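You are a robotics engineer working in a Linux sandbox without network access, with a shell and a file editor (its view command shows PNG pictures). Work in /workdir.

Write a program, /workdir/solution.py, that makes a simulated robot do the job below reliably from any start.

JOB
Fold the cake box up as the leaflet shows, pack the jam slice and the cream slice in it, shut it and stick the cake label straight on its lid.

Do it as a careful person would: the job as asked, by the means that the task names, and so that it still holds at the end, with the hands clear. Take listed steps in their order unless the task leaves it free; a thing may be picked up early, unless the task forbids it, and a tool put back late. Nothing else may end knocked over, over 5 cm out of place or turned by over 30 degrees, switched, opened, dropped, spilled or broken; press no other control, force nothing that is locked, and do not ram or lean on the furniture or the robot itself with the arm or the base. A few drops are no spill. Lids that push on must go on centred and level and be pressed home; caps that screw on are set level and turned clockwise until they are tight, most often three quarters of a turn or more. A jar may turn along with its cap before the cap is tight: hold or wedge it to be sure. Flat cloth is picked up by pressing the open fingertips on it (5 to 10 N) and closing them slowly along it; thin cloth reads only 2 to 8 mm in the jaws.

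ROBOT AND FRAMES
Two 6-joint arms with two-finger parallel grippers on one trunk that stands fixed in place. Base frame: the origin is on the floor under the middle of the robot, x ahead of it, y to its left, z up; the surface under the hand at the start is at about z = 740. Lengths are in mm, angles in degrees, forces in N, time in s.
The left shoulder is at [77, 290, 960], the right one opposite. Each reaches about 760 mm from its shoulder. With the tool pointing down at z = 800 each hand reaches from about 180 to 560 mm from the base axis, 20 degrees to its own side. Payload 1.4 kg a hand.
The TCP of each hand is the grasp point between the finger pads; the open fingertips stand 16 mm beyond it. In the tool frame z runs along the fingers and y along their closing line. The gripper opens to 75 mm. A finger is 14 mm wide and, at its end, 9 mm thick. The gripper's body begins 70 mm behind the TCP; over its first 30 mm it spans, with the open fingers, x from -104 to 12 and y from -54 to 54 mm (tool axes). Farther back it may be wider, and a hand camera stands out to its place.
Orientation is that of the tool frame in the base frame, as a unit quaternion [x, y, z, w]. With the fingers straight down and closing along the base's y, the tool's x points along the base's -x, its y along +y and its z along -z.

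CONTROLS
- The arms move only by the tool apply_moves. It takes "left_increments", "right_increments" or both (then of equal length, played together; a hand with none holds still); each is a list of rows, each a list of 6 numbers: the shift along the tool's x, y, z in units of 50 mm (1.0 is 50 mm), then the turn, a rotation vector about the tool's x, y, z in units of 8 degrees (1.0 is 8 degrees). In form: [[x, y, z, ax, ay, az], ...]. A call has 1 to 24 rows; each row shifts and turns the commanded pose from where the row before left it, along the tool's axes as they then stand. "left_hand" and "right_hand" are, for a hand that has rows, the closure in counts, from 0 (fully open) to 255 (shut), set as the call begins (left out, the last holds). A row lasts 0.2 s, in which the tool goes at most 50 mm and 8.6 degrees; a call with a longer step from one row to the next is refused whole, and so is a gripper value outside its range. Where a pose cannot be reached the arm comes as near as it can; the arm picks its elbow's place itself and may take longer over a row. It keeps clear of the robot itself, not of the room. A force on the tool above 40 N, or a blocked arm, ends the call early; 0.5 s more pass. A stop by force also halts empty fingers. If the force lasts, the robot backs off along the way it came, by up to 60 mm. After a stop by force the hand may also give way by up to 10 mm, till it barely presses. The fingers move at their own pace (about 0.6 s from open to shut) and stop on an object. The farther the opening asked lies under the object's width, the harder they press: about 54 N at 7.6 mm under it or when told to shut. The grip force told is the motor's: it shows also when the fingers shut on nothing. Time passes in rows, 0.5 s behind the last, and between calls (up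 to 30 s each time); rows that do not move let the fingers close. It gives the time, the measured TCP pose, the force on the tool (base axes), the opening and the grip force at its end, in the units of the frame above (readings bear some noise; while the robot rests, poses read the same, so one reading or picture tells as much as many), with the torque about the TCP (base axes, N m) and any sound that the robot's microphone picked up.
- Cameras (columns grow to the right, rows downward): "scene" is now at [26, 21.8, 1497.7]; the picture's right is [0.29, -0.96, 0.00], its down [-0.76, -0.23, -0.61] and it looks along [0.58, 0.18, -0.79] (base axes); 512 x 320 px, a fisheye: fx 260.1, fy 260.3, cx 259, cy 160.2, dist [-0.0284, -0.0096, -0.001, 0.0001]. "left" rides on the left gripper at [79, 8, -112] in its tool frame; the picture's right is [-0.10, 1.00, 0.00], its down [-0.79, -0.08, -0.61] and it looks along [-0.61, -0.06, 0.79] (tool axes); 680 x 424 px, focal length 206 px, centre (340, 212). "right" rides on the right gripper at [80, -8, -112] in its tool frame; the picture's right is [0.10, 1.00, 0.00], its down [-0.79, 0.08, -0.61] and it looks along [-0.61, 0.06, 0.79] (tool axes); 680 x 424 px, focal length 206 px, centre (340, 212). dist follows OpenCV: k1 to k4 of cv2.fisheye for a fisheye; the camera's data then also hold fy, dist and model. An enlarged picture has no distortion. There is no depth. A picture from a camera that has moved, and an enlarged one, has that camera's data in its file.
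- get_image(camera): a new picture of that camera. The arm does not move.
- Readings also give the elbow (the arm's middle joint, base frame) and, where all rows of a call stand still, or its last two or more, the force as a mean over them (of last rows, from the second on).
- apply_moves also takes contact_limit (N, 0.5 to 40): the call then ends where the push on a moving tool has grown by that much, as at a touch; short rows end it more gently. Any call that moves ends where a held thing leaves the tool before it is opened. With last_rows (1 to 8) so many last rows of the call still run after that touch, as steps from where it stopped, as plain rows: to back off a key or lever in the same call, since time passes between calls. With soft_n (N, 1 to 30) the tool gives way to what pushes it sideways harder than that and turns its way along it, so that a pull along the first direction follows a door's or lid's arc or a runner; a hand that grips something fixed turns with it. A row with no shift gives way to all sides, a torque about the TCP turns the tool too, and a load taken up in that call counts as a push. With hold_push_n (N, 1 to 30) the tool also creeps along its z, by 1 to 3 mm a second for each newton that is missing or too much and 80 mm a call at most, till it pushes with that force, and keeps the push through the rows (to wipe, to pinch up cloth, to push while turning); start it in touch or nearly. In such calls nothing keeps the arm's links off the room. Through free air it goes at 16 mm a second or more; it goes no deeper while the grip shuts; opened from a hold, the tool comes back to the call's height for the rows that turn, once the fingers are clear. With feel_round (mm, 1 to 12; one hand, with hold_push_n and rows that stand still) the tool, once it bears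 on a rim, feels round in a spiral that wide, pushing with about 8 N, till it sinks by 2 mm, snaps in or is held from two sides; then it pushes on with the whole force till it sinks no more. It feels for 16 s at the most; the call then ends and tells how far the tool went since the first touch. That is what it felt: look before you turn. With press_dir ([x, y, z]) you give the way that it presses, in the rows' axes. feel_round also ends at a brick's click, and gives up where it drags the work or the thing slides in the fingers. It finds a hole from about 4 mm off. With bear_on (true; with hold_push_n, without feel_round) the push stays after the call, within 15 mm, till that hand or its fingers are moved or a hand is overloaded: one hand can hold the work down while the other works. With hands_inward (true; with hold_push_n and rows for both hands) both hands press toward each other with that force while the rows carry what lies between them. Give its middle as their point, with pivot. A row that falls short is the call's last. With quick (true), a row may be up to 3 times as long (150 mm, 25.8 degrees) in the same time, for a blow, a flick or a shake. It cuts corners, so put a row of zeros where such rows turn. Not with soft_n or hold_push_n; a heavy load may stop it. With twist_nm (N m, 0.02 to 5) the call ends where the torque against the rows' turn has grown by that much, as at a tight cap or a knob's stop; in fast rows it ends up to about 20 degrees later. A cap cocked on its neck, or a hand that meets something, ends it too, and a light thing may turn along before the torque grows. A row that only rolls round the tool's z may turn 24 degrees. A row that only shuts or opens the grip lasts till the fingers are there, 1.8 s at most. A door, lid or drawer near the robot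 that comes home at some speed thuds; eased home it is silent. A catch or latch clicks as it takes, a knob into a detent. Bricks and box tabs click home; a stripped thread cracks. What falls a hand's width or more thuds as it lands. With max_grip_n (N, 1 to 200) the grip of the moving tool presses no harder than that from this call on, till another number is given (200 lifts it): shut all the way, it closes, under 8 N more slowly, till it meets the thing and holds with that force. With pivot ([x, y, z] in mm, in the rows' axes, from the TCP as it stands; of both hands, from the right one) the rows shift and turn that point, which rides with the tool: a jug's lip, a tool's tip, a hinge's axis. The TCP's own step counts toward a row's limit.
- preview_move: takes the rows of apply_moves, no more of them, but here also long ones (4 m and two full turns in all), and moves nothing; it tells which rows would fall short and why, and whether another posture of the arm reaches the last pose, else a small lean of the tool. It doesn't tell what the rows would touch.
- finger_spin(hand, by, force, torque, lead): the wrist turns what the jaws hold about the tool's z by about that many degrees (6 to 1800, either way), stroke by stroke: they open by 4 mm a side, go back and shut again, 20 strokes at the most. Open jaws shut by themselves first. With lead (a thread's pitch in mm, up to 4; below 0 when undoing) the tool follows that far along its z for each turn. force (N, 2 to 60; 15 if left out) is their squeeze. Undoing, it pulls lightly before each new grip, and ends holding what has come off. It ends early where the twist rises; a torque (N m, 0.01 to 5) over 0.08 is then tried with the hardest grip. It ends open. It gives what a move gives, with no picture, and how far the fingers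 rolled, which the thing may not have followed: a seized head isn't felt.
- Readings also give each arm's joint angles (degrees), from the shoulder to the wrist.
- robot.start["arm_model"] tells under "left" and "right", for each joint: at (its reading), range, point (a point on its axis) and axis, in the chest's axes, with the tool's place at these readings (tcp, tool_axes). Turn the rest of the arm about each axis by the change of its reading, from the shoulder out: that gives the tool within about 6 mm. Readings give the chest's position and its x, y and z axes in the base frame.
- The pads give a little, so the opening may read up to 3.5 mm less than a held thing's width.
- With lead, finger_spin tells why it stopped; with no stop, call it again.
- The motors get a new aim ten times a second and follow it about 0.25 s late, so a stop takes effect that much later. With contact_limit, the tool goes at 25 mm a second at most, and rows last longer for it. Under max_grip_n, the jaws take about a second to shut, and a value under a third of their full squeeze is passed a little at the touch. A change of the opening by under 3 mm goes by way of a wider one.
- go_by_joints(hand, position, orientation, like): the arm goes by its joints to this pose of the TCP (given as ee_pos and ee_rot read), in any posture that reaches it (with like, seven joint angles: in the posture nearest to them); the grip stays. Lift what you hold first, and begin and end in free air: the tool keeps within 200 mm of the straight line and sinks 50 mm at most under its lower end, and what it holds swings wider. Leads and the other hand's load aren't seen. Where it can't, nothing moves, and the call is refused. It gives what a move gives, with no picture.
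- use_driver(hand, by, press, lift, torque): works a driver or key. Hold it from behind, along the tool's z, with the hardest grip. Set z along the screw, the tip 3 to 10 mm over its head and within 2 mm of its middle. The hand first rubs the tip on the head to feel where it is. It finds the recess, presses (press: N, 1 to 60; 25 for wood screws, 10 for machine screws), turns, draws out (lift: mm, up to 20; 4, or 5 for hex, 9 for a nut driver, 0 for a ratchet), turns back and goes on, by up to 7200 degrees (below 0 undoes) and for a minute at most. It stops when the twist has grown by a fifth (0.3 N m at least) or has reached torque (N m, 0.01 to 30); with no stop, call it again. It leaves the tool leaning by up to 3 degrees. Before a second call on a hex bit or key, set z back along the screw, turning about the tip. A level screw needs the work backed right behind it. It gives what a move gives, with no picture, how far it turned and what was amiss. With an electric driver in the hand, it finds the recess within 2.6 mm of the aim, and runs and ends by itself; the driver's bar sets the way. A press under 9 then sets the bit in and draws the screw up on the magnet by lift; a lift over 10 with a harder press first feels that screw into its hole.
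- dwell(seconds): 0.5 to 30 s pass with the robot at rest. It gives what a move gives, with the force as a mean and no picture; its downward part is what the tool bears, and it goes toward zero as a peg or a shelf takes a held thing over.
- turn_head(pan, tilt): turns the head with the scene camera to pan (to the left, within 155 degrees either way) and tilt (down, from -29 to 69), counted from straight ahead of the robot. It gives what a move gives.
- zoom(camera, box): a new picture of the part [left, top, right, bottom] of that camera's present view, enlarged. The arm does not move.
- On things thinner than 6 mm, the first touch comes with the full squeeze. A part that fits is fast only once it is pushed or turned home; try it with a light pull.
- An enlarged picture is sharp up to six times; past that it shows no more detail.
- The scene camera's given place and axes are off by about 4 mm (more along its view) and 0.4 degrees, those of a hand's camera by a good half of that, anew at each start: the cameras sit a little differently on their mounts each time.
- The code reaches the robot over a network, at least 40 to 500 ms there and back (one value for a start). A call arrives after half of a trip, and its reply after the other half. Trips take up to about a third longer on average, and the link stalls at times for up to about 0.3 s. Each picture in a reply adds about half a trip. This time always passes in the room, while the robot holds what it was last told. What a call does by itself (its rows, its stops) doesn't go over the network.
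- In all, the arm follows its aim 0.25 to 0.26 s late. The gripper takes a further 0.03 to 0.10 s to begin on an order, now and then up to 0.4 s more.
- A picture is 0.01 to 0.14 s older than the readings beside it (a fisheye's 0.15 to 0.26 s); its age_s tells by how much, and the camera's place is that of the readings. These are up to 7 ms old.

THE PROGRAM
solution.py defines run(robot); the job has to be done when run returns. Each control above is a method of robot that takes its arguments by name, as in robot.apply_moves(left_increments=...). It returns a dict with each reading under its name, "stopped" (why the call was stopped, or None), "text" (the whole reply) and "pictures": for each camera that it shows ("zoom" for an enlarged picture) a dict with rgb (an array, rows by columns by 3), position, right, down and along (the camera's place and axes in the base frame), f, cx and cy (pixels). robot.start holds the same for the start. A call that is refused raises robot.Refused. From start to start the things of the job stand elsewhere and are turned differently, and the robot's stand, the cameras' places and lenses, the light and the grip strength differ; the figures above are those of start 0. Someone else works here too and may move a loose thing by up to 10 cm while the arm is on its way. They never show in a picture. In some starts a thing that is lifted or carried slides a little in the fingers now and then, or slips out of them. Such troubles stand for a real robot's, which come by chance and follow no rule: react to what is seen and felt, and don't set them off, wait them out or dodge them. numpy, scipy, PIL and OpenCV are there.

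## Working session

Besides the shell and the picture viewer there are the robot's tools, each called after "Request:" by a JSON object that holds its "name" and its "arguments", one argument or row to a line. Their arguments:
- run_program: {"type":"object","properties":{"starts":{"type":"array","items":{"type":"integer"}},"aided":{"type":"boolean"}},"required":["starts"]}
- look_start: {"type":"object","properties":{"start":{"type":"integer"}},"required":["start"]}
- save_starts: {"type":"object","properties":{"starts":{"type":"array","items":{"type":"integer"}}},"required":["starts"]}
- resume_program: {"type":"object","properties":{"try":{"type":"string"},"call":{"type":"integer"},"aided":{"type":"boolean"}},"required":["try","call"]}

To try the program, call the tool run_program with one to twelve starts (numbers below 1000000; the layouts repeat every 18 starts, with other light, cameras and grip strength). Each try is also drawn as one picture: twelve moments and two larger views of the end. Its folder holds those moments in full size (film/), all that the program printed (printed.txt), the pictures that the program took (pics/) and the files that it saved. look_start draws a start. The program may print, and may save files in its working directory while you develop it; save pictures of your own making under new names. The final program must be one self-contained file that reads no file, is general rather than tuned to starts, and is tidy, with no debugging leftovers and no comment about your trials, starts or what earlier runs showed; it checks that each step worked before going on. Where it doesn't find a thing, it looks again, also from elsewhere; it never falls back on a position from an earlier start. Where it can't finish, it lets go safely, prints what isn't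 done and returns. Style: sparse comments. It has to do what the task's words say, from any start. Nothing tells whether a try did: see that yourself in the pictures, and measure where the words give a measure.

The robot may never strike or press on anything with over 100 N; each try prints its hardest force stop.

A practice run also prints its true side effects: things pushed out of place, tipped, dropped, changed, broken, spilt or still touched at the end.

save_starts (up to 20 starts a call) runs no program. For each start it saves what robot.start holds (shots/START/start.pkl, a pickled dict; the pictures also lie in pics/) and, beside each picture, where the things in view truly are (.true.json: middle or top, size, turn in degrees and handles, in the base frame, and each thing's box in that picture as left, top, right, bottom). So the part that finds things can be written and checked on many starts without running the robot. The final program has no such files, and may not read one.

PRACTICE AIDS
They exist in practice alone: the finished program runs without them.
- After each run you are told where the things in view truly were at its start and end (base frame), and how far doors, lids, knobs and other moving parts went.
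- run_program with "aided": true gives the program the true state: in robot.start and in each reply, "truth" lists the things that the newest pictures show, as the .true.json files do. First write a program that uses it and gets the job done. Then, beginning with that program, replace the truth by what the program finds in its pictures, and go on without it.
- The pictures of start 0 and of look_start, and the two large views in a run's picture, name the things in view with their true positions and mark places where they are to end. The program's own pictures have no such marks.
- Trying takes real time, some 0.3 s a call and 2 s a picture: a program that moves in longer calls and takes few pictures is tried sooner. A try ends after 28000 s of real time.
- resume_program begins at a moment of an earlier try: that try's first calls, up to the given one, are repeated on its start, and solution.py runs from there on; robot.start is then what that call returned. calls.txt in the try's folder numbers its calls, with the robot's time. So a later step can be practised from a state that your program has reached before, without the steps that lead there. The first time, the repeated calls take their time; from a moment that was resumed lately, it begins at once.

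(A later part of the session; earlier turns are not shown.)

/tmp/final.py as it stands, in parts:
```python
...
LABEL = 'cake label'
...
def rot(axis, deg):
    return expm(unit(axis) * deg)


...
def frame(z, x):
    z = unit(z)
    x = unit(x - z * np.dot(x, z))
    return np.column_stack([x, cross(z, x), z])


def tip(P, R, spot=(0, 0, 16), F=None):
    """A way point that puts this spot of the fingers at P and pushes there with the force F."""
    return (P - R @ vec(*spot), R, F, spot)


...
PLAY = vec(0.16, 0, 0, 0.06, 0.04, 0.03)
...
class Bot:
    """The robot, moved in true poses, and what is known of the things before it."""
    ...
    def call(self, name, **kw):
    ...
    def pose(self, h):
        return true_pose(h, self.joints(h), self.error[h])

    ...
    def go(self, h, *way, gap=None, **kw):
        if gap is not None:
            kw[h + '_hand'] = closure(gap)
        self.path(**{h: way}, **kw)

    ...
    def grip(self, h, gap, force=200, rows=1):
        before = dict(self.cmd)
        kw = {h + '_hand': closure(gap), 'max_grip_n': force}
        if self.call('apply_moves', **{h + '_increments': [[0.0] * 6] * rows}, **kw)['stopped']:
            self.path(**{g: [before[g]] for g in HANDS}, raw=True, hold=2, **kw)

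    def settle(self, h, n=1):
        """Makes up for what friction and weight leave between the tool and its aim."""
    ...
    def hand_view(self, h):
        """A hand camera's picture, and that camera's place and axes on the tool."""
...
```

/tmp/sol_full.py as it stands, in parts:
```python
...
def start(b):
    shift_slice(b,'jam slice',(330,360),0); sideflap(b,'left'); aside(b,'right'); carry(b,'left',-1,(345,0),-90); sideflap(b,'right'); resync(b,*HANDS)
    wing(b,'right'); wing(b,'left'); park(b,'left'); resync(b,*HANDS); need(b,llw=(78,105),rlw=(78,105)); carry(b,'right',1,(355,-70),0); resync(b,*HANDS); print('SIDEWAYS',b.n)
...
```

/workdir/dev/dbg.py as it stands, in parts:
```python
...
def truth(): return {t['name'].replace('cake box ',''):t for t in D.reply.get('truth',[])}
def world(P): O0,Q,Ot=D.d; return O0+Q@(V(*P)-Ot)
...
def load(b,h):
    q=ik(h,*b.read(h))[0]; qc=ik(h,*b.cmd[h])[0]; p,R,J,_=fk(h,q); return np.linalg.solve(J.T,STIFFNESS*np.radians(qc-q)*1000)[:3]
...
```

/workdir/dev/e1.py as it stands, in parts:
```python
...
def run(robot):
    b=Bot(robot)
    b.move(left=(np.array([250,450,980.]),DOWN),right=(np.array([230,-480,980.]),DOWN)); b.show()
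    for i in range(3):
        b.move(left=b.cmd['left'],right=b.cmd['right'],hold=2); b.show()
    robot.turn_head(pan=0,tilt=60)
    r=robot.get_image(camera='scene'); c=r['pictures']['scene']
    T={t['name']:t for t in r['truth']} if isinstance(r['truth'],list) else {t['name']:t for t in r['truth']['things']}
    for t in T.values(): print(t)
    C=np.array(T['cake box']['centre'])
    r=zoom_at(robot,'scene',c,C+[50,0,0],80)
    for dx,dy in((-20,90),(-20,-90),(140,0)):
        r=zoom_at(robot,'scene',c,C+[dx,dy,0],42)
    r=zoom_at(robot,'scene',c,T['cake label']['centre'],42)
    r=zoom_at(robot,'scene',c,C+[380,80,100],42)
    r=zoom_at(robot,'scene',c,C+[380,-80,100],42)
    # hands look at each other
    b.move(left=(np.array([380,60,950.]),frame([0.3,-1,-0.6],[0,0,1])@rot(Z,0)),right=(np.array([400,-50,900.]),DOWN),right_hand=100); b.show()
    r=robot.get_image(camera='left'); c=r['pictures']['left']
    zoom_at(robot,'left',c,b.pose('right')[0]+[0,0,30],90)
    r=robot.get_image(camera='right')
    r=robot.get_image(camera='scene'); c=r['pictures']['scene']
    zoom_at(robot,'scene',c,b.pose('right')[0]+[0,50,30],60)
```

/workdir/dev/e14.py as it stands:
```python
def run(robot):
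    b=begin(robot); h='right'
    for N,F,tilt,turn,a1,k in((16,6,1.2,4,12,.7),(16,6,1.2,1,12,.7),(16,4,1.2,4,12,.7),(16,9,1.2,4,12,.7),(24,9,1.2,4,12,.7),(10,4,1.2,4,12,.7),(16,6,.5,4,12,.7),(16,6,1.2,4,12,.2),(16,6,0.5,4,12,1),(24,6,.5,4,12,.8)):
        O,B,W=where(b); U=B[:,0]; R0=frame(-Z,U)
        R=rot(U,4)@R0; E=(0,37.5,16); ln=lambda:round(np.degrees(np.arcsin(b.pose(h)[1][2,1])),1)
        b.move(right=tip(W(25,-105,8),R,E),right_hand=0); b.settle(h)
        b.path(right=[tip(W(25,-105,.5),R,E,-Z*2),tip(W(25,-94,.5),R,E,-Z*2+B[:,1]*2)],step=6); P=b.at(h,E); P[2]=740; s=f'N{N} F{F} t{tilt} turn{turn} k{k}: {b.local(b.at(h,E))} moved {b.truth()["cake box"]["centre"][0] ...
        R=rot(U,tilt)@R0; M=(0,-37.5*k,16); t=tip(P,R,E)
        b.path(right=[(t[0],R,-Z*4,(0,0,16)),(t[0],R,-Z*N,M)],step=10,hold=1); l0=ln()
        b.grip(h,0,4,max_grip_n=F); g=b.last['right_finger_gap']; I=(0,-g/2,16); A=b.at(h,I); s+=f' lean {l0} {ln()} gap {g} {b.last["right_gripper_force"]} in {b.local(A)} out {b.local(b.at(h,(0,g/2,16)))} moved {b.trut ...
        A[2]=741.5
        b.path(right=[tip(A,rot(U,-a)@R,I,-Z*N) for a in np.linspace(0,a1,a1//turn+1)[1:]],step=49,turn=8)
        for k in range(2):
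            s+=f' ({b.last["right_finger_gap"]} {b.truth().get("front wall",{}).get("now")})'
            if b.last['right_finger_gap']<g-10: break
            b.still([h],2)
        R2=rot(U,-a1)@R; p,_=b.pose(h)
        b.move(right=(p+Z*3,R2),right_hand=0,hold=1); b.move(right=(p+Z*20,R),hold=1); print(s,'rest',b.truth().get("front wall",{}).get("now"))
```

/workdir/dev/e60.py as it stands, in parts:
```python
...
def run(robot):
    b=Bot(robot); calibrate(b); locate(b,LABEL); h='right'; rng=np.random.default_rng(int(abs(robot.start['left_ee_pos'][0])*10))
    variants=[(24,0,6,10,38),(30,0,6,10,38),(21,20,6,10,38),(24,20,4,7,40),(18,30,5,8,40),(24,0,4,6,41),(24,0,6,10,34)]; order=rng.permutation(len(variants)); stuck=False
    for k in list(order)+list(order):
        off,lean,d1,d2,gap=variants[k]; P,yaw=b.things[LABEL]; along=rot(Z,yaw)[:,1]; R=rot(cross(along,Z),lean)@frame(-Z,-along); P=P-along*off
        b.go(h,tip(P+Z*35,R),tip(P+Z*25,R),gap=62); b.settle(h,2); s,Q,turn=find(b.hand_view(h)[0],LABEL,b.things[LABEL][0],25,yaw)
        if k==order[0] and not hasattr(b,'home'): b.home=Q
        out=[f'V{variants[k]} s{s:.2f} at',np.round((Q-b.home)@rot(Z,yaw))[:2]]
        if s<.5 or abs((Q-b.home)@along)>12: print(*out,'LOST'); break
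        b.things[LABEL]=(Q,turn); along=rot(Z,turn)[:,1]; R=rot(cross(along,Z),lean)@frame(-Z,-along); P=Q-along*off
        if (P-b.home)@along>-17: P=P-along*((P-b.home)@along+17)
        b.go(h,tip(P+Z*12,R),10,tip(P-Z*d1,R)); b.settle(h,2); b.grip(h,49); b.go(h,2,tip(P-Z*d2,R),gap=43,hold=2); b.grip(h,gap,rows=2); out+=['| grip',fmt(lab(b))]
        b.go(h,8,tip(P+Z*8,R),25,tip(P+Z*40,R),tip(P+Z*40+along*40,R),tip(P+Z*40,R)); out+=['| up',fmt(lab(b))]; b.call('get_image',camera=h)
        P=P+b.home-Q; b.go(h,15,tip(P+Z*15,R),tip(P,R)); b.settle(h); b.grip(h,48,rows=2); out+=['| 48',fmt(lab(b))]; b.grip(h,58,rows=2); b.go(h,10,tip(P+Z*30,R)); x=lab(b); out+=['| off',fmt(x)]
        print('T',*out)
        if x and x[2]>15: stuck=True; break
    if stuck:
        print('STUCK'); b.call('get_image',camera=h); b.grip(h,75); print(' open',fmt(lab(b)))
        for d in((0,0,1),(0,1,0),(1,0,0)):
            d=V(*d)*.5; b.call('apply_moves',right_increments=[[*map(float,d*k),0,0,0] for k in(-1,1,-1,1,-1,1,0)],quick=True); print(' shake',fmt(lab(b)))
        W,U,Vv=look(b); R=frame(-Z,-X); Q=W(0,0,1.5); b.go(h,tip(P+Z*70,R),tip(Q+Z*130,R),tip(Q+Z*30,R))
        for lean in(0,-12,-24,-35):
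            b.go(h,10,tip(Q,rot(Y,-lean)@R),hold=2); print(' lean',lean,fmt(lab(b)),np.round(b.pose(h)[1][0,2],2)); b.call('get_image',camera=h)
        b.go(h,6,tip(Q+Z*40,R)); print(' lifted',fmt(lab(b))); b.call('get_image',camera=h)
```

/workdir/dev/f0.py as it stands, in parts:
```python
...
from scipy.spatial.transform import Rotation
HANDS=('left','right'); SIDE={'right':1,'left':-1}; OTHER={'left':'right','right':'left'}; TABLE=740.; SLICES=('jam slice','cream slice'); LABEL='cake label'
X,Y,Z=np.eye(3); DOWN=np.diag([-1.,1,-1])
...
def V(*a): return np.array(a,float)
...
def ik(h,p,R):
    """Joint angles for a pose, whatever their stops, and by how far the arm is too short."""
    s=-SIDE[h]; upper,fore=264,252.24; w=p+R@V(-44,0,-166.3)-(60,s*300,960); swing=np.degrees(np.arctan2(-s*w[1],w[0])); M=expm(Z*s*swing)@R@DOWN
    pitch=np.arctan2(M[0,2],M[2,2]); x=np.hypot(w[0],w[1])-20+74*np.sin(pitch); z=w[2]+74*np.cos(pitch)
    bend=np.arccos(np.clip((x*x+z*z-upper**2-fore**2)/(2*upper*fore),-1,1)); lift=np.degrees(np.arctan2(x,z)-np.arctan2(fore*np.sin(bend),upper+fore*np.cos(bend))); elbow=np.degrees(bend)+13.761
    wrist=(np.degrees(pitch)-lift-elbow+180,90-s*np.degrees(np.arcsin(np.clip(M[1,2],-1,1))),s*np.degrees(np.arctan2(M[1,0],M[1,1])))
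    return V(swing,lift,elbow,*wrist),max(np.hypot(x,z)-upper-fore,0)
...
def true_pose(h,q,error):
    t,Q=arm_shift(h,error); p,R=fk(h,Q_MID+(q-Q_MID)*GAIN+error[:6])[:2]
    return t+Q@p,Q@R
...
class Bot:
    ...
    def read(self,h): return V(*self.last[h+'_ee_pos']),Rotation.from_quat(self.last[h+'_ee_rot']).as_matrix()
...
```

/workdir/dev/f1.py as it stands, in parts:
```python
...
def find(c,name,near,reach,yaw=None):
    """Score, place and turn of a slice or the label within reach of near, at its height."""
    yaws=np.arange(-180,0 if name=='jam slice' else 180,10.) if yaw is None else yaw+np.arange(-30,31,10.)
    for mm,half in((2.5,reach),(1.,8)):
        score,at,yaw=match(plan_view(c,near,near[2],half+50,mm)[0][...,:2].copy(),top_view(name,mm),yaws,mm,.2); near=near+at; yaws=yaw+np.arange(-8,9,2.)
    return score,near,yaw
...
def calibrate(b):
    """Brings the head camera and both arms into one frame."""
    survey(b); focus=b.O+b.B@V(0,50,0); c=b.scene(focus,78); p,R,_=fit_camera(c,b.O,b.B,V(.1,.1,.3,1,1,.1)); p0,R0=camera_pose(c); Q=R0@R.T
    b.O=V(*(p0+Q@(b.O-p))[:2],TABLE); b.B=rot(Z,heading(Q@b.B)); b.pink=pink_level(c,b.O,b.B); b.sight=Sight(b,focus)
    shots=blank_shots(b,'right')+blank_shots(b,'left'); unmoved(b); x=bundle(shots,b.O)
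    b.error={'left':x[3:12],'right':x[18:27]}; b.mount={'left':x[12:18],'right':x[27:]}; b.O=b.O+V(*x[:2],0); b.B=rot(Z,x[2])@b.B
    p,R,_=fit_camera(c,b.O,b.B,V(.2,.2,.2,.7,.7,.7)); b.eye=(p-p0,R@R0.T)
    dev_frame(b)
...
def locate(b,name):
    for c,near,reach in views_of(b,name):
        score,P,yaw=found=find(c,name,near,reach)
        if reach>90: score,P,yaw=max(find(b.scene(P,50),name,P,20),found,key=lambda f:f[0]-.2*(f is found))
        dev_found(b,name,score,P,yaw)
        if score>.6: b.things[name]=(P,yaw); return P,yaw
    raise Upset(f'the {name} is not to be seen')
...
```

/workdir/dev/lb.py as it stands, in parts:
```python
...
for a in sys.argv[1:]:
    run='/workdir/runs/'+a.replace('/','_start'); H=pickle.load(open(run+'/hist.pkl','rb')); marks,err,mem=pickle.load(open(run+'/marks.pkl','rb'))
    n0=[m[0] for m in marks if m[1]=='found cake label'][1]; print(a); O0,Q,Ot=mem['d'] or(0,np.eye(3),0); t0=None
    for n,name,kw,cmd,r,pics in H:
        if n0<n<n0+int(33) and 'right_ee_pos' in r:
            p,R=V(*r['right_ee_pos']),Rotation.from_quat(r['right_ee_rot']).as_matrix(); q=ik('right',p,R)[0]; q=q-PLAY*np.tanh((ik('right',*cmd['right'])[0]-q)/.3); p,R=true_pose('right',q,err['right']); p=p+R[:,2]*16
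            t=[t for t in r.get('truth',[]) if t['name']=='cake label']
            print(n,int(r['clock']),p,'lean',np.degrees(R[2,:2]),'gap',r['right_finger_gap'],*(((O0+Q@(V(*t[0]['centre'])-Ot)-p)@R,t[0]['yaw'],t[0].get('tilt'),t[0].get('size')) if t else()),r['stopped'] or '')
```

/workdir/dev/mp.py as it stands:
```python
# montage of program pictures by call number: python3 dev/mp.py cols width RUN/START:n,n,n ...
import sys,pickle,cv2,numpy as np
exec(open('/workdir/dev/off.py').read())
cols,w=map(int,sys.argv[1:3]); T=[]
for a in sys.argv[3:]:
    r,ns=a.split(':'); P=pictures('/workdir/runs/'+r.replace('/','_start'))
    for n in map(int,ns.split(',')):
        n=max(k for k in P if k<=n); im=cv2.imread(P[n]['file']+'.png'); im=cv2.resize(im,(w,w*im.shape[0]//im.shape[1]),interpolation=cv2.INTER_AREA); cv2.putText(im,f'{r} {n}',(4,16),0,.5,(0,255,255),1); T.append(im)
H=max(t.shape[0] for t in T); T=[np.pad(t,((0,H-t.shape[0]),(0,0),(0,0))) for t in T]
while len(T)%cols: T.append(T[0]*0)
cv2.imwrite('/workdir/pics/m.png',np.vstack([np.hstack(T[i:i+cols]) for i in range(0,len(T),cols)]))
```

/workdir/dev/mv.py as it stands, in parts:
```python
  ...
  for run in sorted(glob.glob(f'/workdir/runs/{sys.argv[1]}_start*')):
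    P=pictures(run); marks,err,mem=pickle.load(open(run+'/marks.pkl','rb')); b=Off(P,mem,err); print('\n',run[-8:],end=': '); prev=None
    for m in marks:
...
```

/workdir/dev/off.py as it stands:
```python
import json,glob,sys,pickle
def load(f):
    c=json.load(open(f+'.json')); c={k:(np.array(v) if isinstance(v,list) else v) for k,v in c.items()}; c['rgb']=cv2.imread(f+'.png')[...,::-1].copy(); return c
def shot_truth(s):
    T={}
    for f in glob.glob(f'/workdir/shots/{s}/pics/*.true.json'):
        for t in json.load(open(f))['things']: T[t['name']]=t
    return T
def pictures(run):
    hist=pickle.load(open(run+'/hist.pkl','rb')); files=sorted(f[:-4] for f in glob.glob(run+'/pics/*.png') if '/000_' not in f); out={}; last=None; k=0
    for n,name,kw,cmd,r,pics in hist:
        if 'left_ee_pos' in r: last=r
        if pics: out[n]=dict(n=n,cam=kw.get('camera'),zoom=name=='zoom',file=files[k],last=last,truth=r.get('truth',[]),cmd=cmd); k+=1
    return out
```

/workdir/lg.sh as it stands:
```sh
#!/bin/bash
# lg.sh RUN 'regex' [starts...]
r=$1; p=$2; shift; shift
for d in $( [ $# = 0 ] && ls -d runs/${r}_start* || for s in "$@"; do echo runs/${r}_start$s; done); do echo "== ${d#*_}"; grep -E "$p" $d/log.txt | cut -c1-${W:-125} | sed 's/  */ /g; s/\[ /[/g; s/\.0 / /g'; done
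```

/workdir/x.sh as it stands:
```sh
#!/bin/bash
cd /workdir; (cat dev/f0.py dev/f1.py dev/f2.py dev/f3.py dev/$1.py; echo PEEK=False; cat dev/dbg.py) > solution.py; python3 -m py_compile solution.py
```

```bash
cd /workdir; cat > dev/lt.py <<'EOF'
import sys,pickle
exec(open('/workdir/dev/f0.py').read()); np.set_printoptions(precision=1,suppress=True)
for a in sys.argv[1:]:
    a,lo,hi=a.split(':'); run='/workdir/runs/'+a.replace('/','_start'); H=pickle.load(open(run+'/hist.pkl','rb')); marks,err,mem=pickle.load(open(run+'/marks.pkl','rb'))
    print(a); O0,Q,Ot=mem['d'] or(0,np.eye(3),0)
    for n,name,kw,cmd,r,pics in H:
        if int(lo)<=n<=int(hi) and 'right_ee_pos' in r:
            p,R=V(*r['right_ee_pos']),Rotation.from_quat(r['right_ee_rot']).as_matrix(); q=ik('right',p,R)[0]; q=q-PLAY*np.tanh((ik('right',*cmd['right'])[0]-q)/.3); p,R=true_pose('right',q,err['right']); p=p+R[:,2]*16
            t=[t for t in r.get('truth',[]) if t['name']=='cake label']
            print(n,round(r['clock'],1),len(kw.get('right_increments',())),kw.get('right_hand'),round(p[2]-815,1),'gap',r['right_finger_gap'],'F',r['right_gripper_force'],*(((O0+Q@(V(*t[0]['centre'])-Ot)-p)@R,t[0].get('tilt')) if t else()),(r['stopped'] or '')[:20])
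EOF
python3 dev/lt.py 085/12:86:93 085/12:173:179 085/12:35:41 085/9:122:130; python3 dev/mp.py 3 520 085/12:41,57,94,164 085/9:131,137
```

```text
085/12
86 107.4 1 None -7.2 gap 62.2 F 0.1 [-27.3  -0.9  -7.2] 0 
87 108.1 1 None -6.6 gap 62.2 F 0.1 [-27.6   0.2  -6.7] 0 
88 109.5 1 88 -6.6 gap 49.0 F 0.3 [-27.4   0.4  -6.6] 0 
89 111.2 3 109 -6.9 gap 47.6 F 32.1 [-27.3   0.8  -6.9] 0 
90 112.2 2 126 -6.9 gap 47.3 F 52.5 [-27.4   0.8  -6.9] 0 
91 113.5 9 None 0.7 gap 37.5 F 0.1 [-28.9  -1.5 -10.5] 17 stopped in row 4 (ri
92 116.5 12 None 38.4 gap 37.5 F 0.0 [-22.   -2.3   8.3] 52 
085/12
173 204.2 1 None -7.2 gap 62.1 F 0.0 [-20.5  -0.9  -7. ] 0 
174 205.2 1 88 -7.3 gap 48.9 F 1.0 [-20.8   0.1  -7.2] 0 
175 206.6 4 109 -7.4 gap 47.4 F 31.9 [-20.7   0.5  -7.3] 0 
176 207.5 2 139 -7.4 gap 47.2 F 52.9 [-20.8   0.5  -7.3] 0 
177 209.1 9 None 13.2 gap 32.5 F 0.1 [-19.1  10.2  10.1] 7 stopped in row 5 (ri
178 211.9 11 None 37.7 gap 34.3 F 0.0 [-16.2  13.4  37.5] 0 
085/12
35 53.8 3 None -3.6 gap 62.0 F 0.1 [-20.7   0.3  -3.6] 0 
36 54.6 1 None -6.2 gap 62.0 F 0.2 [-21.6   0.1  -6.2] 0 
37 55.6 1 88 -7.0 gap 49.2 F 0.5 [-21.8   0.9  -7.1] 0 
38 57.3 3 109 -8.8 gap 42.4 F 1.0 [-22.   -1.2 -17.7] 14 
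39 59.1 2 126 -9.0 gap 40.7 F 0.7 [-25.7  -1.4 -26.9] 9 
40 61.5 9 None 39.6 gap 37.8 F 0.2 [-25.7  -1.8 -30.7] 10 
085/9
122 144.2 1 None -0.4 gap 62.1 F 0.1 [-21.7  -3.7  -1.4] 2 
123 145.1 1 88 -0.5 gap 49.1 F 0.1 [-26.3   1.1  -5.4] 6 
124 147.1 7 109 -1.2 gap 43.0 F 0.0 [-24.9  -3.3  -6.3] 27 
125 148.3 2 139 -3.6 gap 33.7 F 0.2 [-27.1  -6.4 -11.1] 34 
126 150.7 9 None 39.3 gap 33.7 F 0.0 [-22.9  -3.4   1. ] 22 
128 152.2 4 None 3.1 gap 33.7 F 0.2 [-21.2  -1.4  -2. ] 20 
129 152.9 1 None 0.7 gap 33.7 F 0.1 [-21.2  -0.7  -2.3] 19 
130 154.1 2 92 -0.6 gap 47.7 F 0.1 [-19.1  -5.2  -5.6] 19 
```

View /workdir/pics/m.png

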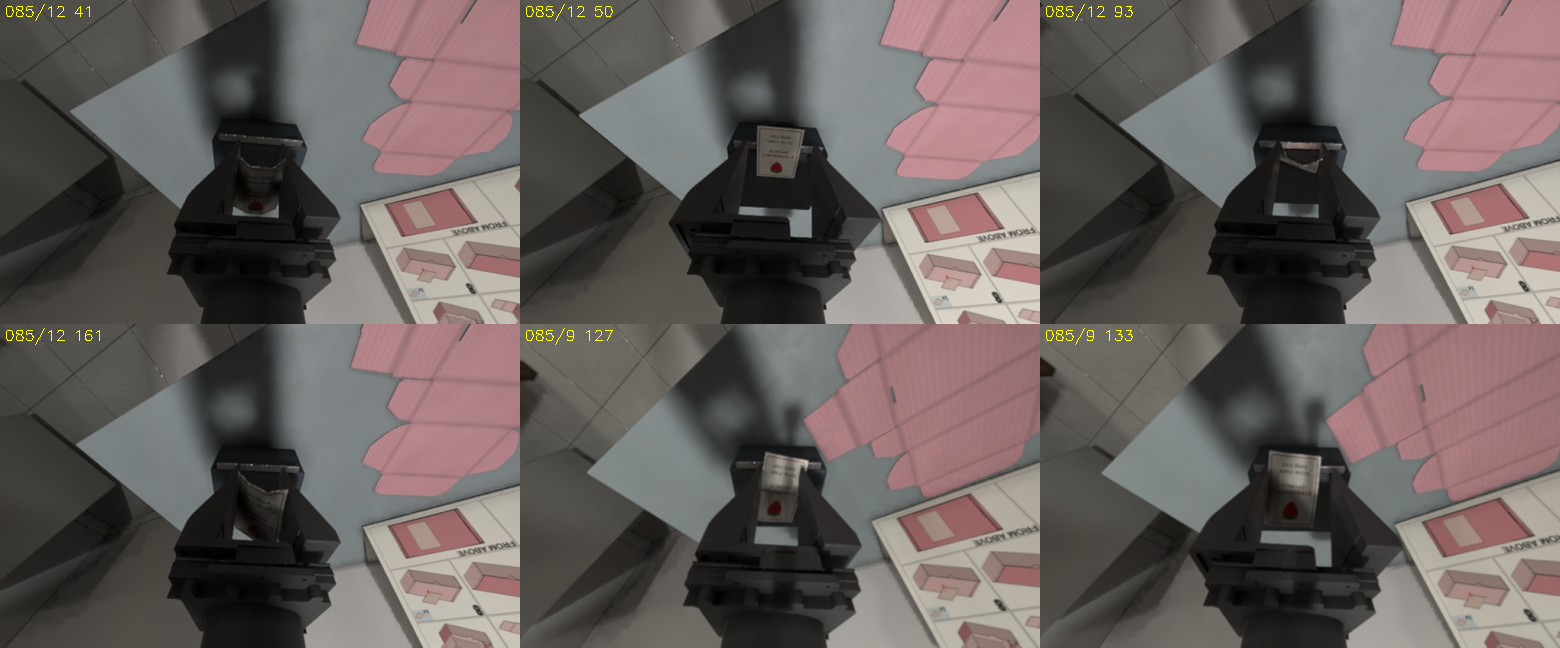

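```bash
cd /workdir; cat > dev/e61.py <<'EOF'
def lab(b,h='right'):
    t=truth().get(LABEL)
    if not t: return None
    p,R=b.pose(h); return np.round((world(t['centre'])-p-R[:,2]*16)@R).astype(int),t['tilt'],round(b.at(h)[2]-815,1),round(b.gap(h),1),t['centre'][2]-815,t['yaw']
def fmt(x): return '?' if x is None else f'{x[0][0]},{x[0][1]},{x[0][2]} t{x[1]:.0f} y{x[5]:.0f} z{x[2]} g{x[3]}'
def sink(b,h,z,step=2,**kw):
    for _ in range(5):
        rest=b.at(h)[2]-z
        if rest<.8: break
        p,R=b.cmd[h]; b.go(h,step,(p-Z*min(rest,6),R),raw=True,**kw)
def run(robot):
    b=Bot(robot); calibrate(b); locate(b,LABEL); h='right'; rng=np.random.default_rng(int(abs(robot.start['left_ee_pos'][0])*10))
    variants=[(25,3,45.5,41),(27,4,45.5,41),(27,4,43,38),(25,3,42,42)]; order=list(rng.permutation(len(variants))); stuck=False
    for k in order*4:
        off,d1,g1,gap=variants[k]; P,yaw=b.things[LABEL]; along=rot(Z,yaw)[:,1]; R=frame(-Z,-along); P=P-along*off
        b.go(h,tip(P+Z*35,R),tip(P+Z*25,R),gap=62); b.settle(h,2); s,Q,turn=find(b.hand_view(h)[0],LABEL,b.things[LABEL][0],25,yaw)
        if not hasattr(b,'home'): b.home=Q; b.yaw=turn
        at=(Q-b.home)@rot(Z,b.yaw); out=[f'{variants[k]} at {at[0]:.0f},{at[1]:.0f},{turn-b.yaw:.0f}']
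        if s<.5 or abs(at[1])>6: print('T',*out,'LOST'); break
        b.things[LABEL]=(Q,turn); along=rot(Z,turn)[:,1]; R=frame(-Z,-along); P=Q-along*(off+max(at[1],0))
        b.go(h,tip(P+Z*12,R),8,tip(P+Z*5,R)); b.settle(h,2); sink(b,h,815-d1,4); b.grip(h,50); out+=[f'z{b.at(h)[2]-815:.1f}']
        for n in range(4):
            p,Rc=b.cmd[h]; b.go(h,1.2,(p-Z*3,Rc),raw=True,gap=g1,hold=1); out+=[f"{b.at(h)[2]-815:.1f}/{b.last['right_gripper_force']:.0f}"]
            if b.last['right_gripper_force']<4 and b.at(h)[2]<815-6: break
        if gap!=g1: b.grip(h,gap,rows=2)
        out+=['| grip',fmt(lab(b))]
        b.go(h,8,tip(P+Z*8,R),25,tip(P+Z*40,R),tip(P+Z*40+along*40,R),tip(P+Z*40,R)); out+=['| up',fmt(lab(b))]; b.call('get_image',camera=h)
        Rh=frame(-Z,-rot(Z,b.yaw)[:,1]); P=b.home+Rh@R.T@(P-Q); R=Rh; b.go(h,15,tip(P+Z*15,R),tip(P-Z*3,R)); b.settle(h,2); b.grip(h,48,rows=2); b.grip(h,58,rows=2); b.go(h,10,tip(P+Z*30,R)); x=lab(b); out+=['| off',fmt(x)]
        print('T',*out)
        if x and x[4]>15: print('STUCK'); b.call('get_image',camera=h); break
EOF
./x.sh e61
```

```text
(no output)
```

Request:
{"name": "run_program", "arguments": {
  "starts": [1,6,9,12],
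  "aided": true
}}

```text
start 1: the program ran to its end; ended at 93 s after 73 calls; force stops 0; side effects: none; picture: runs/086_start1/film.png
truly, at the start (base frame, mm): cake box middle [476.0, -134.0, 741.0], turned -90.0 degrees; jam slice middle [411.0, 244.0, 753.0], turned 110.0 degrees; cake box inside top [480.0, -134.0, 742.0], turned -90.0 degrees; cream slice middle [523.0, 289.0, 753.0], turned -120.0 degrees; cake label middle [497.0, -486.0, 815.0], turned -68.0 degrees; cake box front wall middle [404.0, -134.0, 741.0], turned to 0.0 degrees (shut 90.0, open 0.0); cake box right front ear middle [406.0, -237.0, 741.0], turned to -0.0 degrees (shut 90.0, open 0.0); cake box left front ear middle [405.0, -31.0, 741.0], turned to -0.0 degrees (shut 90.0, open 0.0); cake box right outer wall middle [477.0, -246.0, 741.0], turned to -0.0 degrees (shut 90.0, open 0.0); cake box right wall top middle [477.0, -274.0, 741.0], turned to -0.0 degrees (shut 90.0, open 0.0); cake box left outer wall middle [475.0, -22.0, 741.0], turned to -0.0 degrees (shut 90.0, open 0.0); cake box right inner wall middle [477.0, -302.0, 741.0], turned to -0.0 degrees (shut 90.0, open 0.0); cake box left wall top middle [475.0, 6.0, 741.0], turned to -0.0 degrees (shut 90.0, open 0.0); cake box left inner wall middle [474.0, 34.0, 741.0], turned to -0.0 degrees (shut 90.0, open 0.0); cake box back wall middle [548.0, -133.0, 741.0], turned to -0.0 degrees (shut 90.0, open 0.0); cake box right back ear middle [547.0, -236.0, 741.0], turned to 0.0 degrees (shut 90.0, open 0.0)
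truly, at the end (base frame, mm): cake box middle [476.0, -134.0, 741.0], turned -90.0 degrees; jam slice middle [411.0, 244.0, 753.0], turned 110.0 degrees; cake box inside top [480.0, -134.0, 742.0], turned -90.0 degrees; cream slice middle [523.0, 289.0, 753.0], turned -120.0 degrees; cake label middle [473.0, -471.0, 772.0], turned -68.0 degrees; label feeder middle [541.0, -467.0, 777.0], turned -68.0 degrees; cake box right inner wall middle [477.0, -302.0, 741.0], turned to -0.0 degrees (shut 90.0, open 0.0); cake box right wall top middle [477.0, -274.0, 741.0], turned to -0.0 degrees (shut 90.0, open 0.0); cake box right outer wall middle [477.0, -246.0, 741.0], turned to -0.0 degrees (shut 90.0, open 0.0); cake box right front ear middle [406.0, -237.0, 741.0], turned to -0.0 degrees (shut 90.0, open 0.0); cake box right back ear middle [547.0, -236.0, 741.0], turned to 0.0 degrees (shut 90.0, open 0.0); cake box right lid wing middle [620.0, -229.0, 741.0], turned to 0.0 degrees (shut 90.0, open 0.0); cake box front wall middle [404.0, -134.0, 741.0], turned to 0.0 degrees (shut 90.0, open 0.0); cake box back wall middle [548.0, -133.0, 741.0], turned to -0.0 degrees (shut 90.0, open 0.0); cake box lid middle [619.0, -133.0, 741.0], turned to -0.0 degrees (shut 90.0, open 0.0); cake box tuck flap middle [686.0, -132.0, 741.0], turned to -0.0 degrees (shut 90.0, open 0.0)
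truly, parts that move: cake box front wall turns from 90 (shut) to 0 (open) degrees: 0 at the start, 0 to 0 on the way, 0 at the end; cake box right front ear turns from 90 (shut) to 0 (open) degrees: -0 at the start, -0 to -0 on the way, -0 at the end; cake box left front ear turns from 90 (shut) to 0 (open) degrees: -0 at the start, -0 to -0 on the way, -0 at the end; cake box right outer wall turns from 90 (shut) to 0 (open) degrees: -0 at the start, -0 to -0 on the way, -0 at the end; cake box right wall top turns from 90 (shut) to 0 (open) degrees: -0 at the start, -0 to -0 on the way, -0 at the end; cake box left outer wall turns from 90 (shut) to 0 (open) degrees: -0 at the start, -0 to -0 on the way, -0 at the end; cake box right inner wall turns from 90 (shut) to 0 (open) degrees: -0 at the start, -0 to -0 on the way, -0 at the end; cake box left wall top turns from 90 (shut) to 0 (open) degrees: -0 at the start, -0 to -0 on the way, -0 at the end
73; 93;

start 6: the program ran to its end; ended at 391 s after 322 calls; force stops 0; side effects: none; picture: runs/086_start6/film.png
truly, at the start (base frame, mm): cake box middle [459.0, -125.0, 741.0], turned -57.0 degrees; jam slice middle [643.0, 74.0, 755.0], turned -158.0 degrees; cake box inside top [462.0, -123.0, 742.0], turned -57.0 degrees; cream slice middle [425.0, 264.0, 753.0], turned 128.0 degrees; cake label middle [480.0, -500.0, 815.0], turned -75.0 degrees; cake box front wall middle [399.0, -164.0, 741.0], turned to -0.0 degrees (shut 90.0, open 0.0); cake box right front ear middle [456.0, -250.0, 741.0], turned to -0.0 degrees (shut 90.0, open 0.0); cake box left front ear middle [344.0, -76.0, 741.0], turned to -0.0 degrees (shut 90.0, open 0.0); cake box left inner wall middle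 [368.0, 16.0, 741.0], turned to 0.0 degrees (shut 90.0, open 0.0); cake box left wall top middle [383.0, -7.0, 741.0], turned to 0.0 degrees (shut 90.0, open 0.0); cake box right outer wall middle [520.0, -219.0, 741.0], turned to -0.0 degrees (shut 90.0, open 0.0); cake box left outer wall middle [398.0, -31.0, 741.0], turned to 0.0 degrees (shut 90.0, open 0.0); cake box right wall top middle [535.0, -243.0, 741.0], turned to -0.0 degrees (shut 90.0, open 0.0); cake box right inner wall middle [550.0, -266.0, 741.0], turned to -0.0 degrees (shut 90.0, open 0.0); cake box back wall middle [520.0, -86.0, 741.0], turned to -0.0 degrees (shut 90.0, open 0.0); cake box left back ear middle [462.0, 0.0, 741.0], turned to 0.0 degrees (shut 90.0, open 0.0)
truly, at the end (base frame, mm): cake box middle [459.0, -125.0, 741.0], turned -57.0 degrees; jam slice middle [643.0, 74.0, 755.0], turned -158.0 degrees; cake box inside top [462.0, -123.0, 742.0], turned -57.0 degrees; cream slice middle [425.0, 264.0, 753.0], turned 128.0 degrees; cake label middle [406.0, -493.0, 740.0], turned -84.0 degrees; label feeder middle [526.0, -488.0, 777.0], turned -75.0 degrees; cake box right front ear middle [456.0, -250.0, 741.0], turned to -0.0 degrees (shut 90.0, open 0.0); cake box right inner wall middle [550.0, -266.0, 741.0], turned to -0.0 degrees (shut 90.0, open 0.0); cake box right wall top middle [535.0, -243.0, 741.0], turned to -0.0 degrees (shut 90.0, open 0.0); cake box right outer wall middle [520.0, -219.0, 741.0], turned to -0.0 degrees (shut 90.0, open 0.0); cake box front wall middle [399.0, -164.0, 741.0], turned to -0.0 degrees (shut 90.0, open 0.0); cake box right back ear middle [574.0, -174.0, 741.0], turned to 0.0 degrees (shut 90.0, open 0.0); cake box left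 inner wall middle [368.0, 16.0, 741.0], turned to 0.0 degrees (shut 90.0, open 0.0); cake box right lid wing middle [632.0, -128.0, 741.0], turned to 0.0 degrees (shut 90.0, open 0.0); cake box back wall middle [520.0, -86.0, 741.0], turned to -0.0 degrees (shut 90.0, open 0.0); cake box left wall top middle [383.0, -7.0, 741.0], turned to 0.0 degrees (shut 90.0, open 0.0)
truly, parts that move: cake box front wall turns from 90 (shut) to 0 (open) degrees: -0 at the start, -0 to -0 on the way, -0 at the end; cake box right front ear turns from 90 (shut) to 0 (open) degrees: -0 at the start, -0 to -0 on the way, -0 at the end; cake box left front ear turns from 90 (shut) to 0 (open) degrees: -0 at the start, -0 to -0 on the way, -0 at the end; cake box left inner wall turns from 90 (shut) to 0 (open) degrees: 0 at the start, 0 to 0 on the way, 0 at the end; cake box left wall top turns from 90 (shut) to 0 (open) degrees: 0 at the start, 0 to 0 on the way, 0 at the end; cake box right outer wall turns from 90 (shut) to 0 (open) degrees: -0 at the start, -0 to -0 on the way, -0 at the end; cake box left outer wall turns from 90 (shut) to 0 (open) degrees: 0 at the start, 0 to 0 on the way, 0 at the end; cake box right wall top turns from 90 (shut) to 0 (open) degrees: -0 at the start, -0 to -0 on the way, -0 at the end
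322; 390;

start 9: the program ran to its end; ended at 112 s after 93 calls; force stops 0; side effects: none; picture: runs/086_start9/film.png
truly, at the start (base frame, mm): cake box middle [426.0, -101.0, 741.0], turned -87.0 degrees; jam slice middle [325.0, 173.0, 753.0], turned 31.0 degrees; cake box inside top [430.0, -101.0, 742.0], turned -87.0 degrees; cream slice middle [491.0, 178.0, 753.0], turned 36.0 degrees; cake label middle [411.0, -347.0, 815.0], turned -123.0 degrees; cake box right front ear middle [361.0, -208.0, 741.0], turned to -0.0 degrees (shut 90.0, open 0.0); cake box front wall middle [354.0, -105.0, 741.0], turned to 0.0 degrees (shut 90.0, open 0.0); cake box right outer wall middle [432.0, -213.0, 741.0], turned to 0.0 degrees (shut 90.0, open 0.0); cake box right wall top middle [433.0, -241.0, 741.0], turned to -0.0 degrees (shut 90.0, open 0.0); cake box left inner wall middle [417.0, 67.0, 741.0], turned to -0.0 degrees (shut 90.0, open 0.0); cake box right inner wall middle [435.0, -269.0, 741.0], turned to -0.0 degrees (shut 90.0, open 0.0); cake box left front ear middle [350.0, -2.0, 741.0], turned to -0.0 degrees (shut 90.0, open 0.0); cake box left wall top middle [419.0, 39.0, 741.0], turned to -0.0 degrees (shut 90.0, open 0.0); cake box right back ear middle [502.0, -200.0, 741.0], turned to 0.0 degrees (shut 90.0, open 0.0); cake box left outer wall middle [420.0, 11.0, 741.0], turned to 0.0 degrees (shut 90.0, open 0.0); cake box back wall middle [498.0, -97.0, 741.0], turned to -0.0 degrees (shut 90.0, open 0.0)
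truly, at the end (base frame, mm): cake box middle [426.0, -101.0, 741.0], turned -87.0 degrees; jam slice middle [325.0, 173.0, 753.0], turned 31.0 degrees; cake box inside top [430.0, -101.0, 742.0], turned -87.0 degrees; cream slice middle [491.0, 178.0, 753.0], turned 36.0 degrees; cake label middle [421.0, -356.0, 815.0], turned -128.0 degrees; label feeder middle [451.0, -374.0, 777.0], turned -123.0 degrees; cake box right inner wall middle [435.0, -269.0, 741.0], turned to -0.0 degrees (shut 90.0, open 0.0); cake box right wall top middle [433.0, -241.0, 741.0], turned to -0.0 degrees (shut 90.0, open 0.0); cake box right outer wall middle [432.0, -213.0, 741.0], turned to 0.0 degrees (shut 90.0, open 0.0); cake box right front ear middle [361.0, -208.0, 741.0], turned to -0.0 degrees (shut 90.0, open 0.0); cake box right back ear middle [502.0, -200.0, 741.0], turned to 0.0 degrees (shut 90.0, open 0.0); cake box front wall middle [354.0, -105.0, 741.0], turned to 0.0 degrees (shut 90.0, open 0.0); cake box right lid wing middle [575.0, -190.0, 741.0], turned to 0.0 degrees (shut 90.0, open 0.0); cake box back wall middle [498.0, -97.0, 741.0], turned to -0.0 degrees (shut 90.0, open 0.0); cake box lid middle [569.0, -93.0, 741.0], turned to -0.0 degrees (shut 90.0, open 0.0); cake box left front ear middle [350.0, -2.0, 741.0], turned to -0.0 degrees (shut 90.0, open 0.0)
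truly, parts that move: cake box right front ear turns from 90 (shut) to 0 (open) degrees: -0 at the start, -0 to -0 on the way, -0 at the end; cake box front wall turns from 90 (shut) to 0 (open) degrees: 0 at the start, 0 to 0 on the way, 0 at the end; cake box right outer wall turns from 90 (shut) to 0 (open) degrees: 0 at the start, 0 to 0 on the way, 0 at the end; cake box right wall top turns from 90 (shut) to 0 (open) degrees: -0 at the start, -0 to -0 on the way, -0 at the end; cake box left inner wall turns from 90 (shut) to 0 (open) degrees: -0 at the start, -0 to -0 on the way, -0 at the end; cake box right inner wall turns from 90 (shut) to 0 (open) degrees: -0 at the start, -0 to -0 on the way, -0 at the end; cake box left front ear turns from 90 (shut) to 0 (open) degrees: -0 at the start, -0 to -0 on the way, -0 at the end; cake box left wall top turns from 90 (shut) to 0 (open) degrees: -0 at the start, -0 to -0 on the way, -0 at the end
93; 111;

start 12: the program ran to its end; ended at 95 s after 74 calls; force stops 0; side effects: none; picture: runs/086_start12/film.png
truly, at the start (base frame, mm): cake box middle [348.0, -58.0, 741.0], turned -117.0 degrees; jam slice middle [409.0, 214.0, 753.0], turned -17.0 degrees; cake box inside top [352.0, -59.0, 742.0], turned -117.0 degrees; cream slice middle [520.0, 174.0, 753.0], turned 35.0 degrees; cake label middle [346.0, -393.0, 815.0], turned -117.0 degrees; cake box right back ear middle [364.0, -181.0, 741.0], turned to 0.0 degrees (shut 90.0, open 0.0); cake box right lid wing middle [432.0, -209.0, 741.0], turned to 0.0 degrees (shut 90.0, open 0.0); cake box right wall top middle [284.0, -182.0, 741.0], turned to -0.0 degrees (shut 90.0, open 0.0); cake box right inner wall middle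 [272.0, -207.0, 741.0], turned to -0.0 degrees (shut 90.0, open 0.0); cake box right outer wall middle [297.0, -157.0, 741.0], turned to -0.0 degrees (shut 90.0, open 0.0); label feeder middle [388.0, -415.0, 777.0], turned -117.0 degrees; cake box back wall middle [413.0, -90.0, 741.0], turned to -0.0 degrees (shut 90.0, open 0.0); cake box lid middle [476.0, -123.0, 741.0], turned to -0.0 degrees (shut 90.0, open 0.0); cake box left front ear middle [333.0, 66.0, 741.0], turned to -0.0 degrees (shut 90.0, open 0.0); cake box right front ear middle [239.0, -117.0, 741.0], turned to -0.0 degrees (shut 90.0, open 0.0); cake box left wall top middle [412.0, 67.0, 741.0], turned to -0.0 degrees (shut 90.0, open 0.0)
truly, at the end (base frame, mm): cake box middle [348.0, -58.0, 741.0], turned -117.0 degrees; jam slice middle [409.0, 214.0, 753.0], turned -17.0 degrees; cake box inside top [352.0, -59.0, 742.0], turned -117.0 degrees; cream slice middle [520.0, 174.0, 753.0], turned 35.0 degrees; cake label middle [353.0, -394.0, 815.0], turned -114.0 degrees; label feeder middle [388.0, -415.0, 777.0], turned -117.0 degrees; cake box right inner wall middle [272.0, -207.0, 741.0], turned to -0.0 degrees (shut 90.0, open 0.0); cake box right lid wing middle [432.0, -209.0, 741.0], turned to 0.0 degrees (shut 90.0, open 0.0); cake box right back ear middle [364.0, -181.0, 741.0], turned to 0.0 degrees (shut 90.0, open 0.0); cake box right wall top middle [284.0, -182.0, 741.0], turned to -0.0 degrees (shut 90.0, open 0.0); cake box right outer wall middle [297.0, -157.0, 741.0], turned to -0.0 degrees (shut 90.0, open 0.0); cake box right front ear middle [239.0, -117.0, 741.0], turned to -0.0 degrees (shut 90.0, open 0.0); cake box lid middle [476.0, -123.0, 741.0], turned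 to -0.0 degrees (shut 90.0, open 0.0); cake box back wall middle [413.0, -90.0, 741.0], turned to -0.0 degrees (shut 90.0, open 0.0); cake box tuck flap middle [536.0, -154.0, 741.0], turned to -0.0 degrees (shut 90.0, open 0.0); cake box front wall middle [285.0, -25.0, 741.0], turned to 0.0 degrees (shut 90.0, open 0.0)
truly, parts that move: cake box right back ear turns from 90 (shut) to 0 (open) degrees: 0 at the start, 0 to 0 on the way, 0 at the end; cake box right lid wing turns from 90 (shut) to 0 (open) degrees: 0 at the start, 0 to 0 on the way, 0 at the end; cake box right wall top turns from 90 (shut) to 0 (open) degrees: -0 at the start, -0 to -0 on the way, -0 at the end; cake box right inner wall turns from 90 (shut) to 0 (open) degrees: -0 at the start, -0 to -0 on the way, -0 at the end; cake box right outer wall turns from 90 (shut) to 0 (open) degrees: -0 at the start, -0 to -0 on the way, -0 at the end; cake box back wall turns from 90 (shut) to 0 (open) degrees: -0 at the start, -0 to -0 on the way, -0 at the end; cake box lid turns from 90 (shut) to 0 (open) degrees: -0 at the start, -0 to -0 on the way, -0 at the end; cake box left front ear turns from 90 (shut) to 0 (open) degrees: -0 at the start, -0 to -0 on the way, -0 at the end
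74; 95;
```

```bash
cd /workdir; W=200 ./lg.sh 086 '^T|STUCK|40 N'
```

```text
== start1
T (25, 3, 45.5, 41) at 0,0,0 z-2.7 -6.6/0 | grip -27,0,-17 t14 y-67 z-7.6 g40.6 | up -28,1,-17 t14 y-67 z36.1 g40.6 | off -28,-3,24 t1 y-67 z25.2 g57.6
T (25, 3, 42, 42) at 3,2,1 z-4.1 -6.0/0 | grip -28,1,-16 t17 y-67 z-6 g41.6 | up -8,-5,15 t58 y-59 z34.9 g41.6 | off -7,25,67 t77 y-76 z25.9 g57.5
T (27, 4, 45.5, 41) at -13,-41,15 LOST
== start12
T (27, 4, 45.5, 41) at 0,0,0 z-4.5 -8.2/1 | grip -25,0,-21 t9 y-118 z-9.5 g39.8 | up -27,0,-28 t9 y-118 z38.8 g41.1 | off -27,1,27 t0 y-121 z27.3 g57.8
T (27, 4, 43, 38) at 0,3,-3 z-4.8 -7.7/0 | grip -32,0,-22 t7 y-121 z-8.9 g37 | up -33,-1,-32 t8 y-122 z37.7 g35.8 | off -34,4,28 t0 y-114 z27.6 g58.5
T (25, 3, 45.5, 41) at -3,7,3 LOST
== start6
T (27, 4, 43, 38) at 0,0,0 z-5.5 -7.4/0 | grip -28,1,-30 t15 y-76 z-7.8 g38.2 | up -28,0,-30 t16 y-76 z34.4 g38.3 | off -27,-2,24 t1 y-75 z24.3 g57.9
T (25, 3, 42, 42) at 1,5,0 z-7 -7.7/0 | grip -26,1,-13 t8 y-75 z-7.7 g42.3 | up -26,1,-12 t8 y-75 z37 g42.3 | off -29,-2,24 t0 y-76 z24.6 g58.1
T (27, 4, 45.5, 41) at 2,2,-1 z-6.1 -6.7/21 -6.9/21 -7.0/21 -7.3/21 | grip -25,0,-7 t0 y-76 z-7.3 g47.1 | up -26,1,-14 t11 y-76 z36.9 g40.9 | off -25,0,25 t1 y-75 z26.4 g57.8
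T (25, 3, 45.5, 41) at 0,0,0 z-5.4 -6.9/1 | grip -23,2,-19 t12 y-75 z-8 g40.8 | up -22,1,-19 t12 y-75 z37.7 g40.8 | off -20,-2,26 t1 y-75 z25.6 g58.0
T (27, 4, 43, 38) at 0,2,1 z-4.9 -6.2/0 | grip -26,3,-18 t8 y-74 z-7.9 g37.9 | up -24,2,-18 t8 y-75 z38.8 g37.9 | off -24,0,26 t1 y-77 z26.1 g58.0
T (25, 3, 42, 42) at -0,3,-1 z-3.9 -8.0/0 | grip -22,1,-14 t10 y-77 z-8 g41.9 | up -22,1,-13 t10 y-77 z36.9 g41.9 | off -22,0,25 t0 y-75 z25.8 g58.0
T (27, 4, 45.5, 41) at 1,1,1 z-7.9 -7.9/0 | grip -25,1,-24 t12 y-74 z-8 g41 | up -25,1,-25 t11 y-74 z36.5 g41 | off -24,-3,24 t2 y-77 z25.1 g58.0
T (25, 3, 45.5, 41) at 2,4,-1 z-4.5 -7.4/1 | grip -25,2,-18 t14 y-77 z-7.6 g41.1 | up -26,1,-18 t14 y-77 z37.5 g41.1 | off -25,-3,26 t1 y-76 z26.9 g57.9
T (27, 4, 43, 38) at 1,5,0 z-5.9 -7.8/0 | grip -26,2,-22 t10 y-75 z-8.4 g37.6 | up -27,2,-22 t10 y-75 z37 g37.6 | off -26,-2,26 t1 y-77 z25.6 g57.4
T (25, 3, 42, 42) at 1,0,-1 z-4.2 -7.9/0 | grip -18,1,-12 t8 y-77 z-7.9 g42.4 | up -19,1,-12 t9 y-77 z37.6 g42.4 | off -17,-3,25 t1 y-75 z25.6 g57.4
T (27, 4, 45.5, 41) at 1,-0,1 z-6.6 -8.1/0 | grip -22,2,-19 t11 y-74 z-8.2 g40.5 | up -22,1,-19 t10 y-75 z36.3 g40.5 | off -20,-3,25 t1 y-76 z26.3 g57.4
T (25, 3, 45.5, 41) at 4,2,0 z-5.7 -6.1/0 | grip -23,1,-18 t11 y-75 z-7.1 g40.9 | up -23,0,-19 t11 y-76 z37 g40.9 | off -21,-2,24 t2 y-75 z25.7 g57.4
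T (27, 4, 43, 38) at 1,3,0 z-6 -7.5/0 | grip -24,3,-21 t15 y-74 z-8.2 g37.6 | up -24,2,-20 t15 y-75 z36.6 g37.6 | off -21,-3,25 t1 y-75 z25.2 g57.9
T (25, 3, 42, 42) at 0,-3,1 z-1.3 -2.9/0 -4.0/0 -7.7/0 | grip -20,1,-9 t13 y-74 z-7.7 g42.3 | up 0,-5,53 t68 y-86 z36.2 g42.3 | off 50,25,100 t180 y-84 z25.1 g58.0
T (27, 4, 45.5, 41) at -19,20,10 LOST
== start9
T (25, 3, 45.5, 41) at 0,0,0 z-3.5 -8.4/0 | grip -28,-1,-21 t12 y-124 z-8.9 g40.9 | up -28,-3,-22 t13 y-124 z38.5 g40.9 | off -24,-1,26 t1 y-124 z27 g57.6
T (27, 4, 43, 38) at 1,1,-1 z-4.9 -6.9/0 | grip -30,-1,-15 t11 y-125 z-7.5 g37.8 | up -30,-3,-16 t12 y-125 z38.5 g37.8 | off -28,-1,26 t0 y-124 z27 g57.6
T (25, 3, 42, 42) at 1,2,-1 z-4.2 -6.5/0 | grip -26,-2,-10 t7 y-124 z-6.5 g42 | up -33,0,12 t41 y-140 z38.9 g41.8 | off -41,-2,27 t0 y-128 z27.1 g58.3
T (27, 4, 45.5, 41) at 3,14,-5 LOST
```

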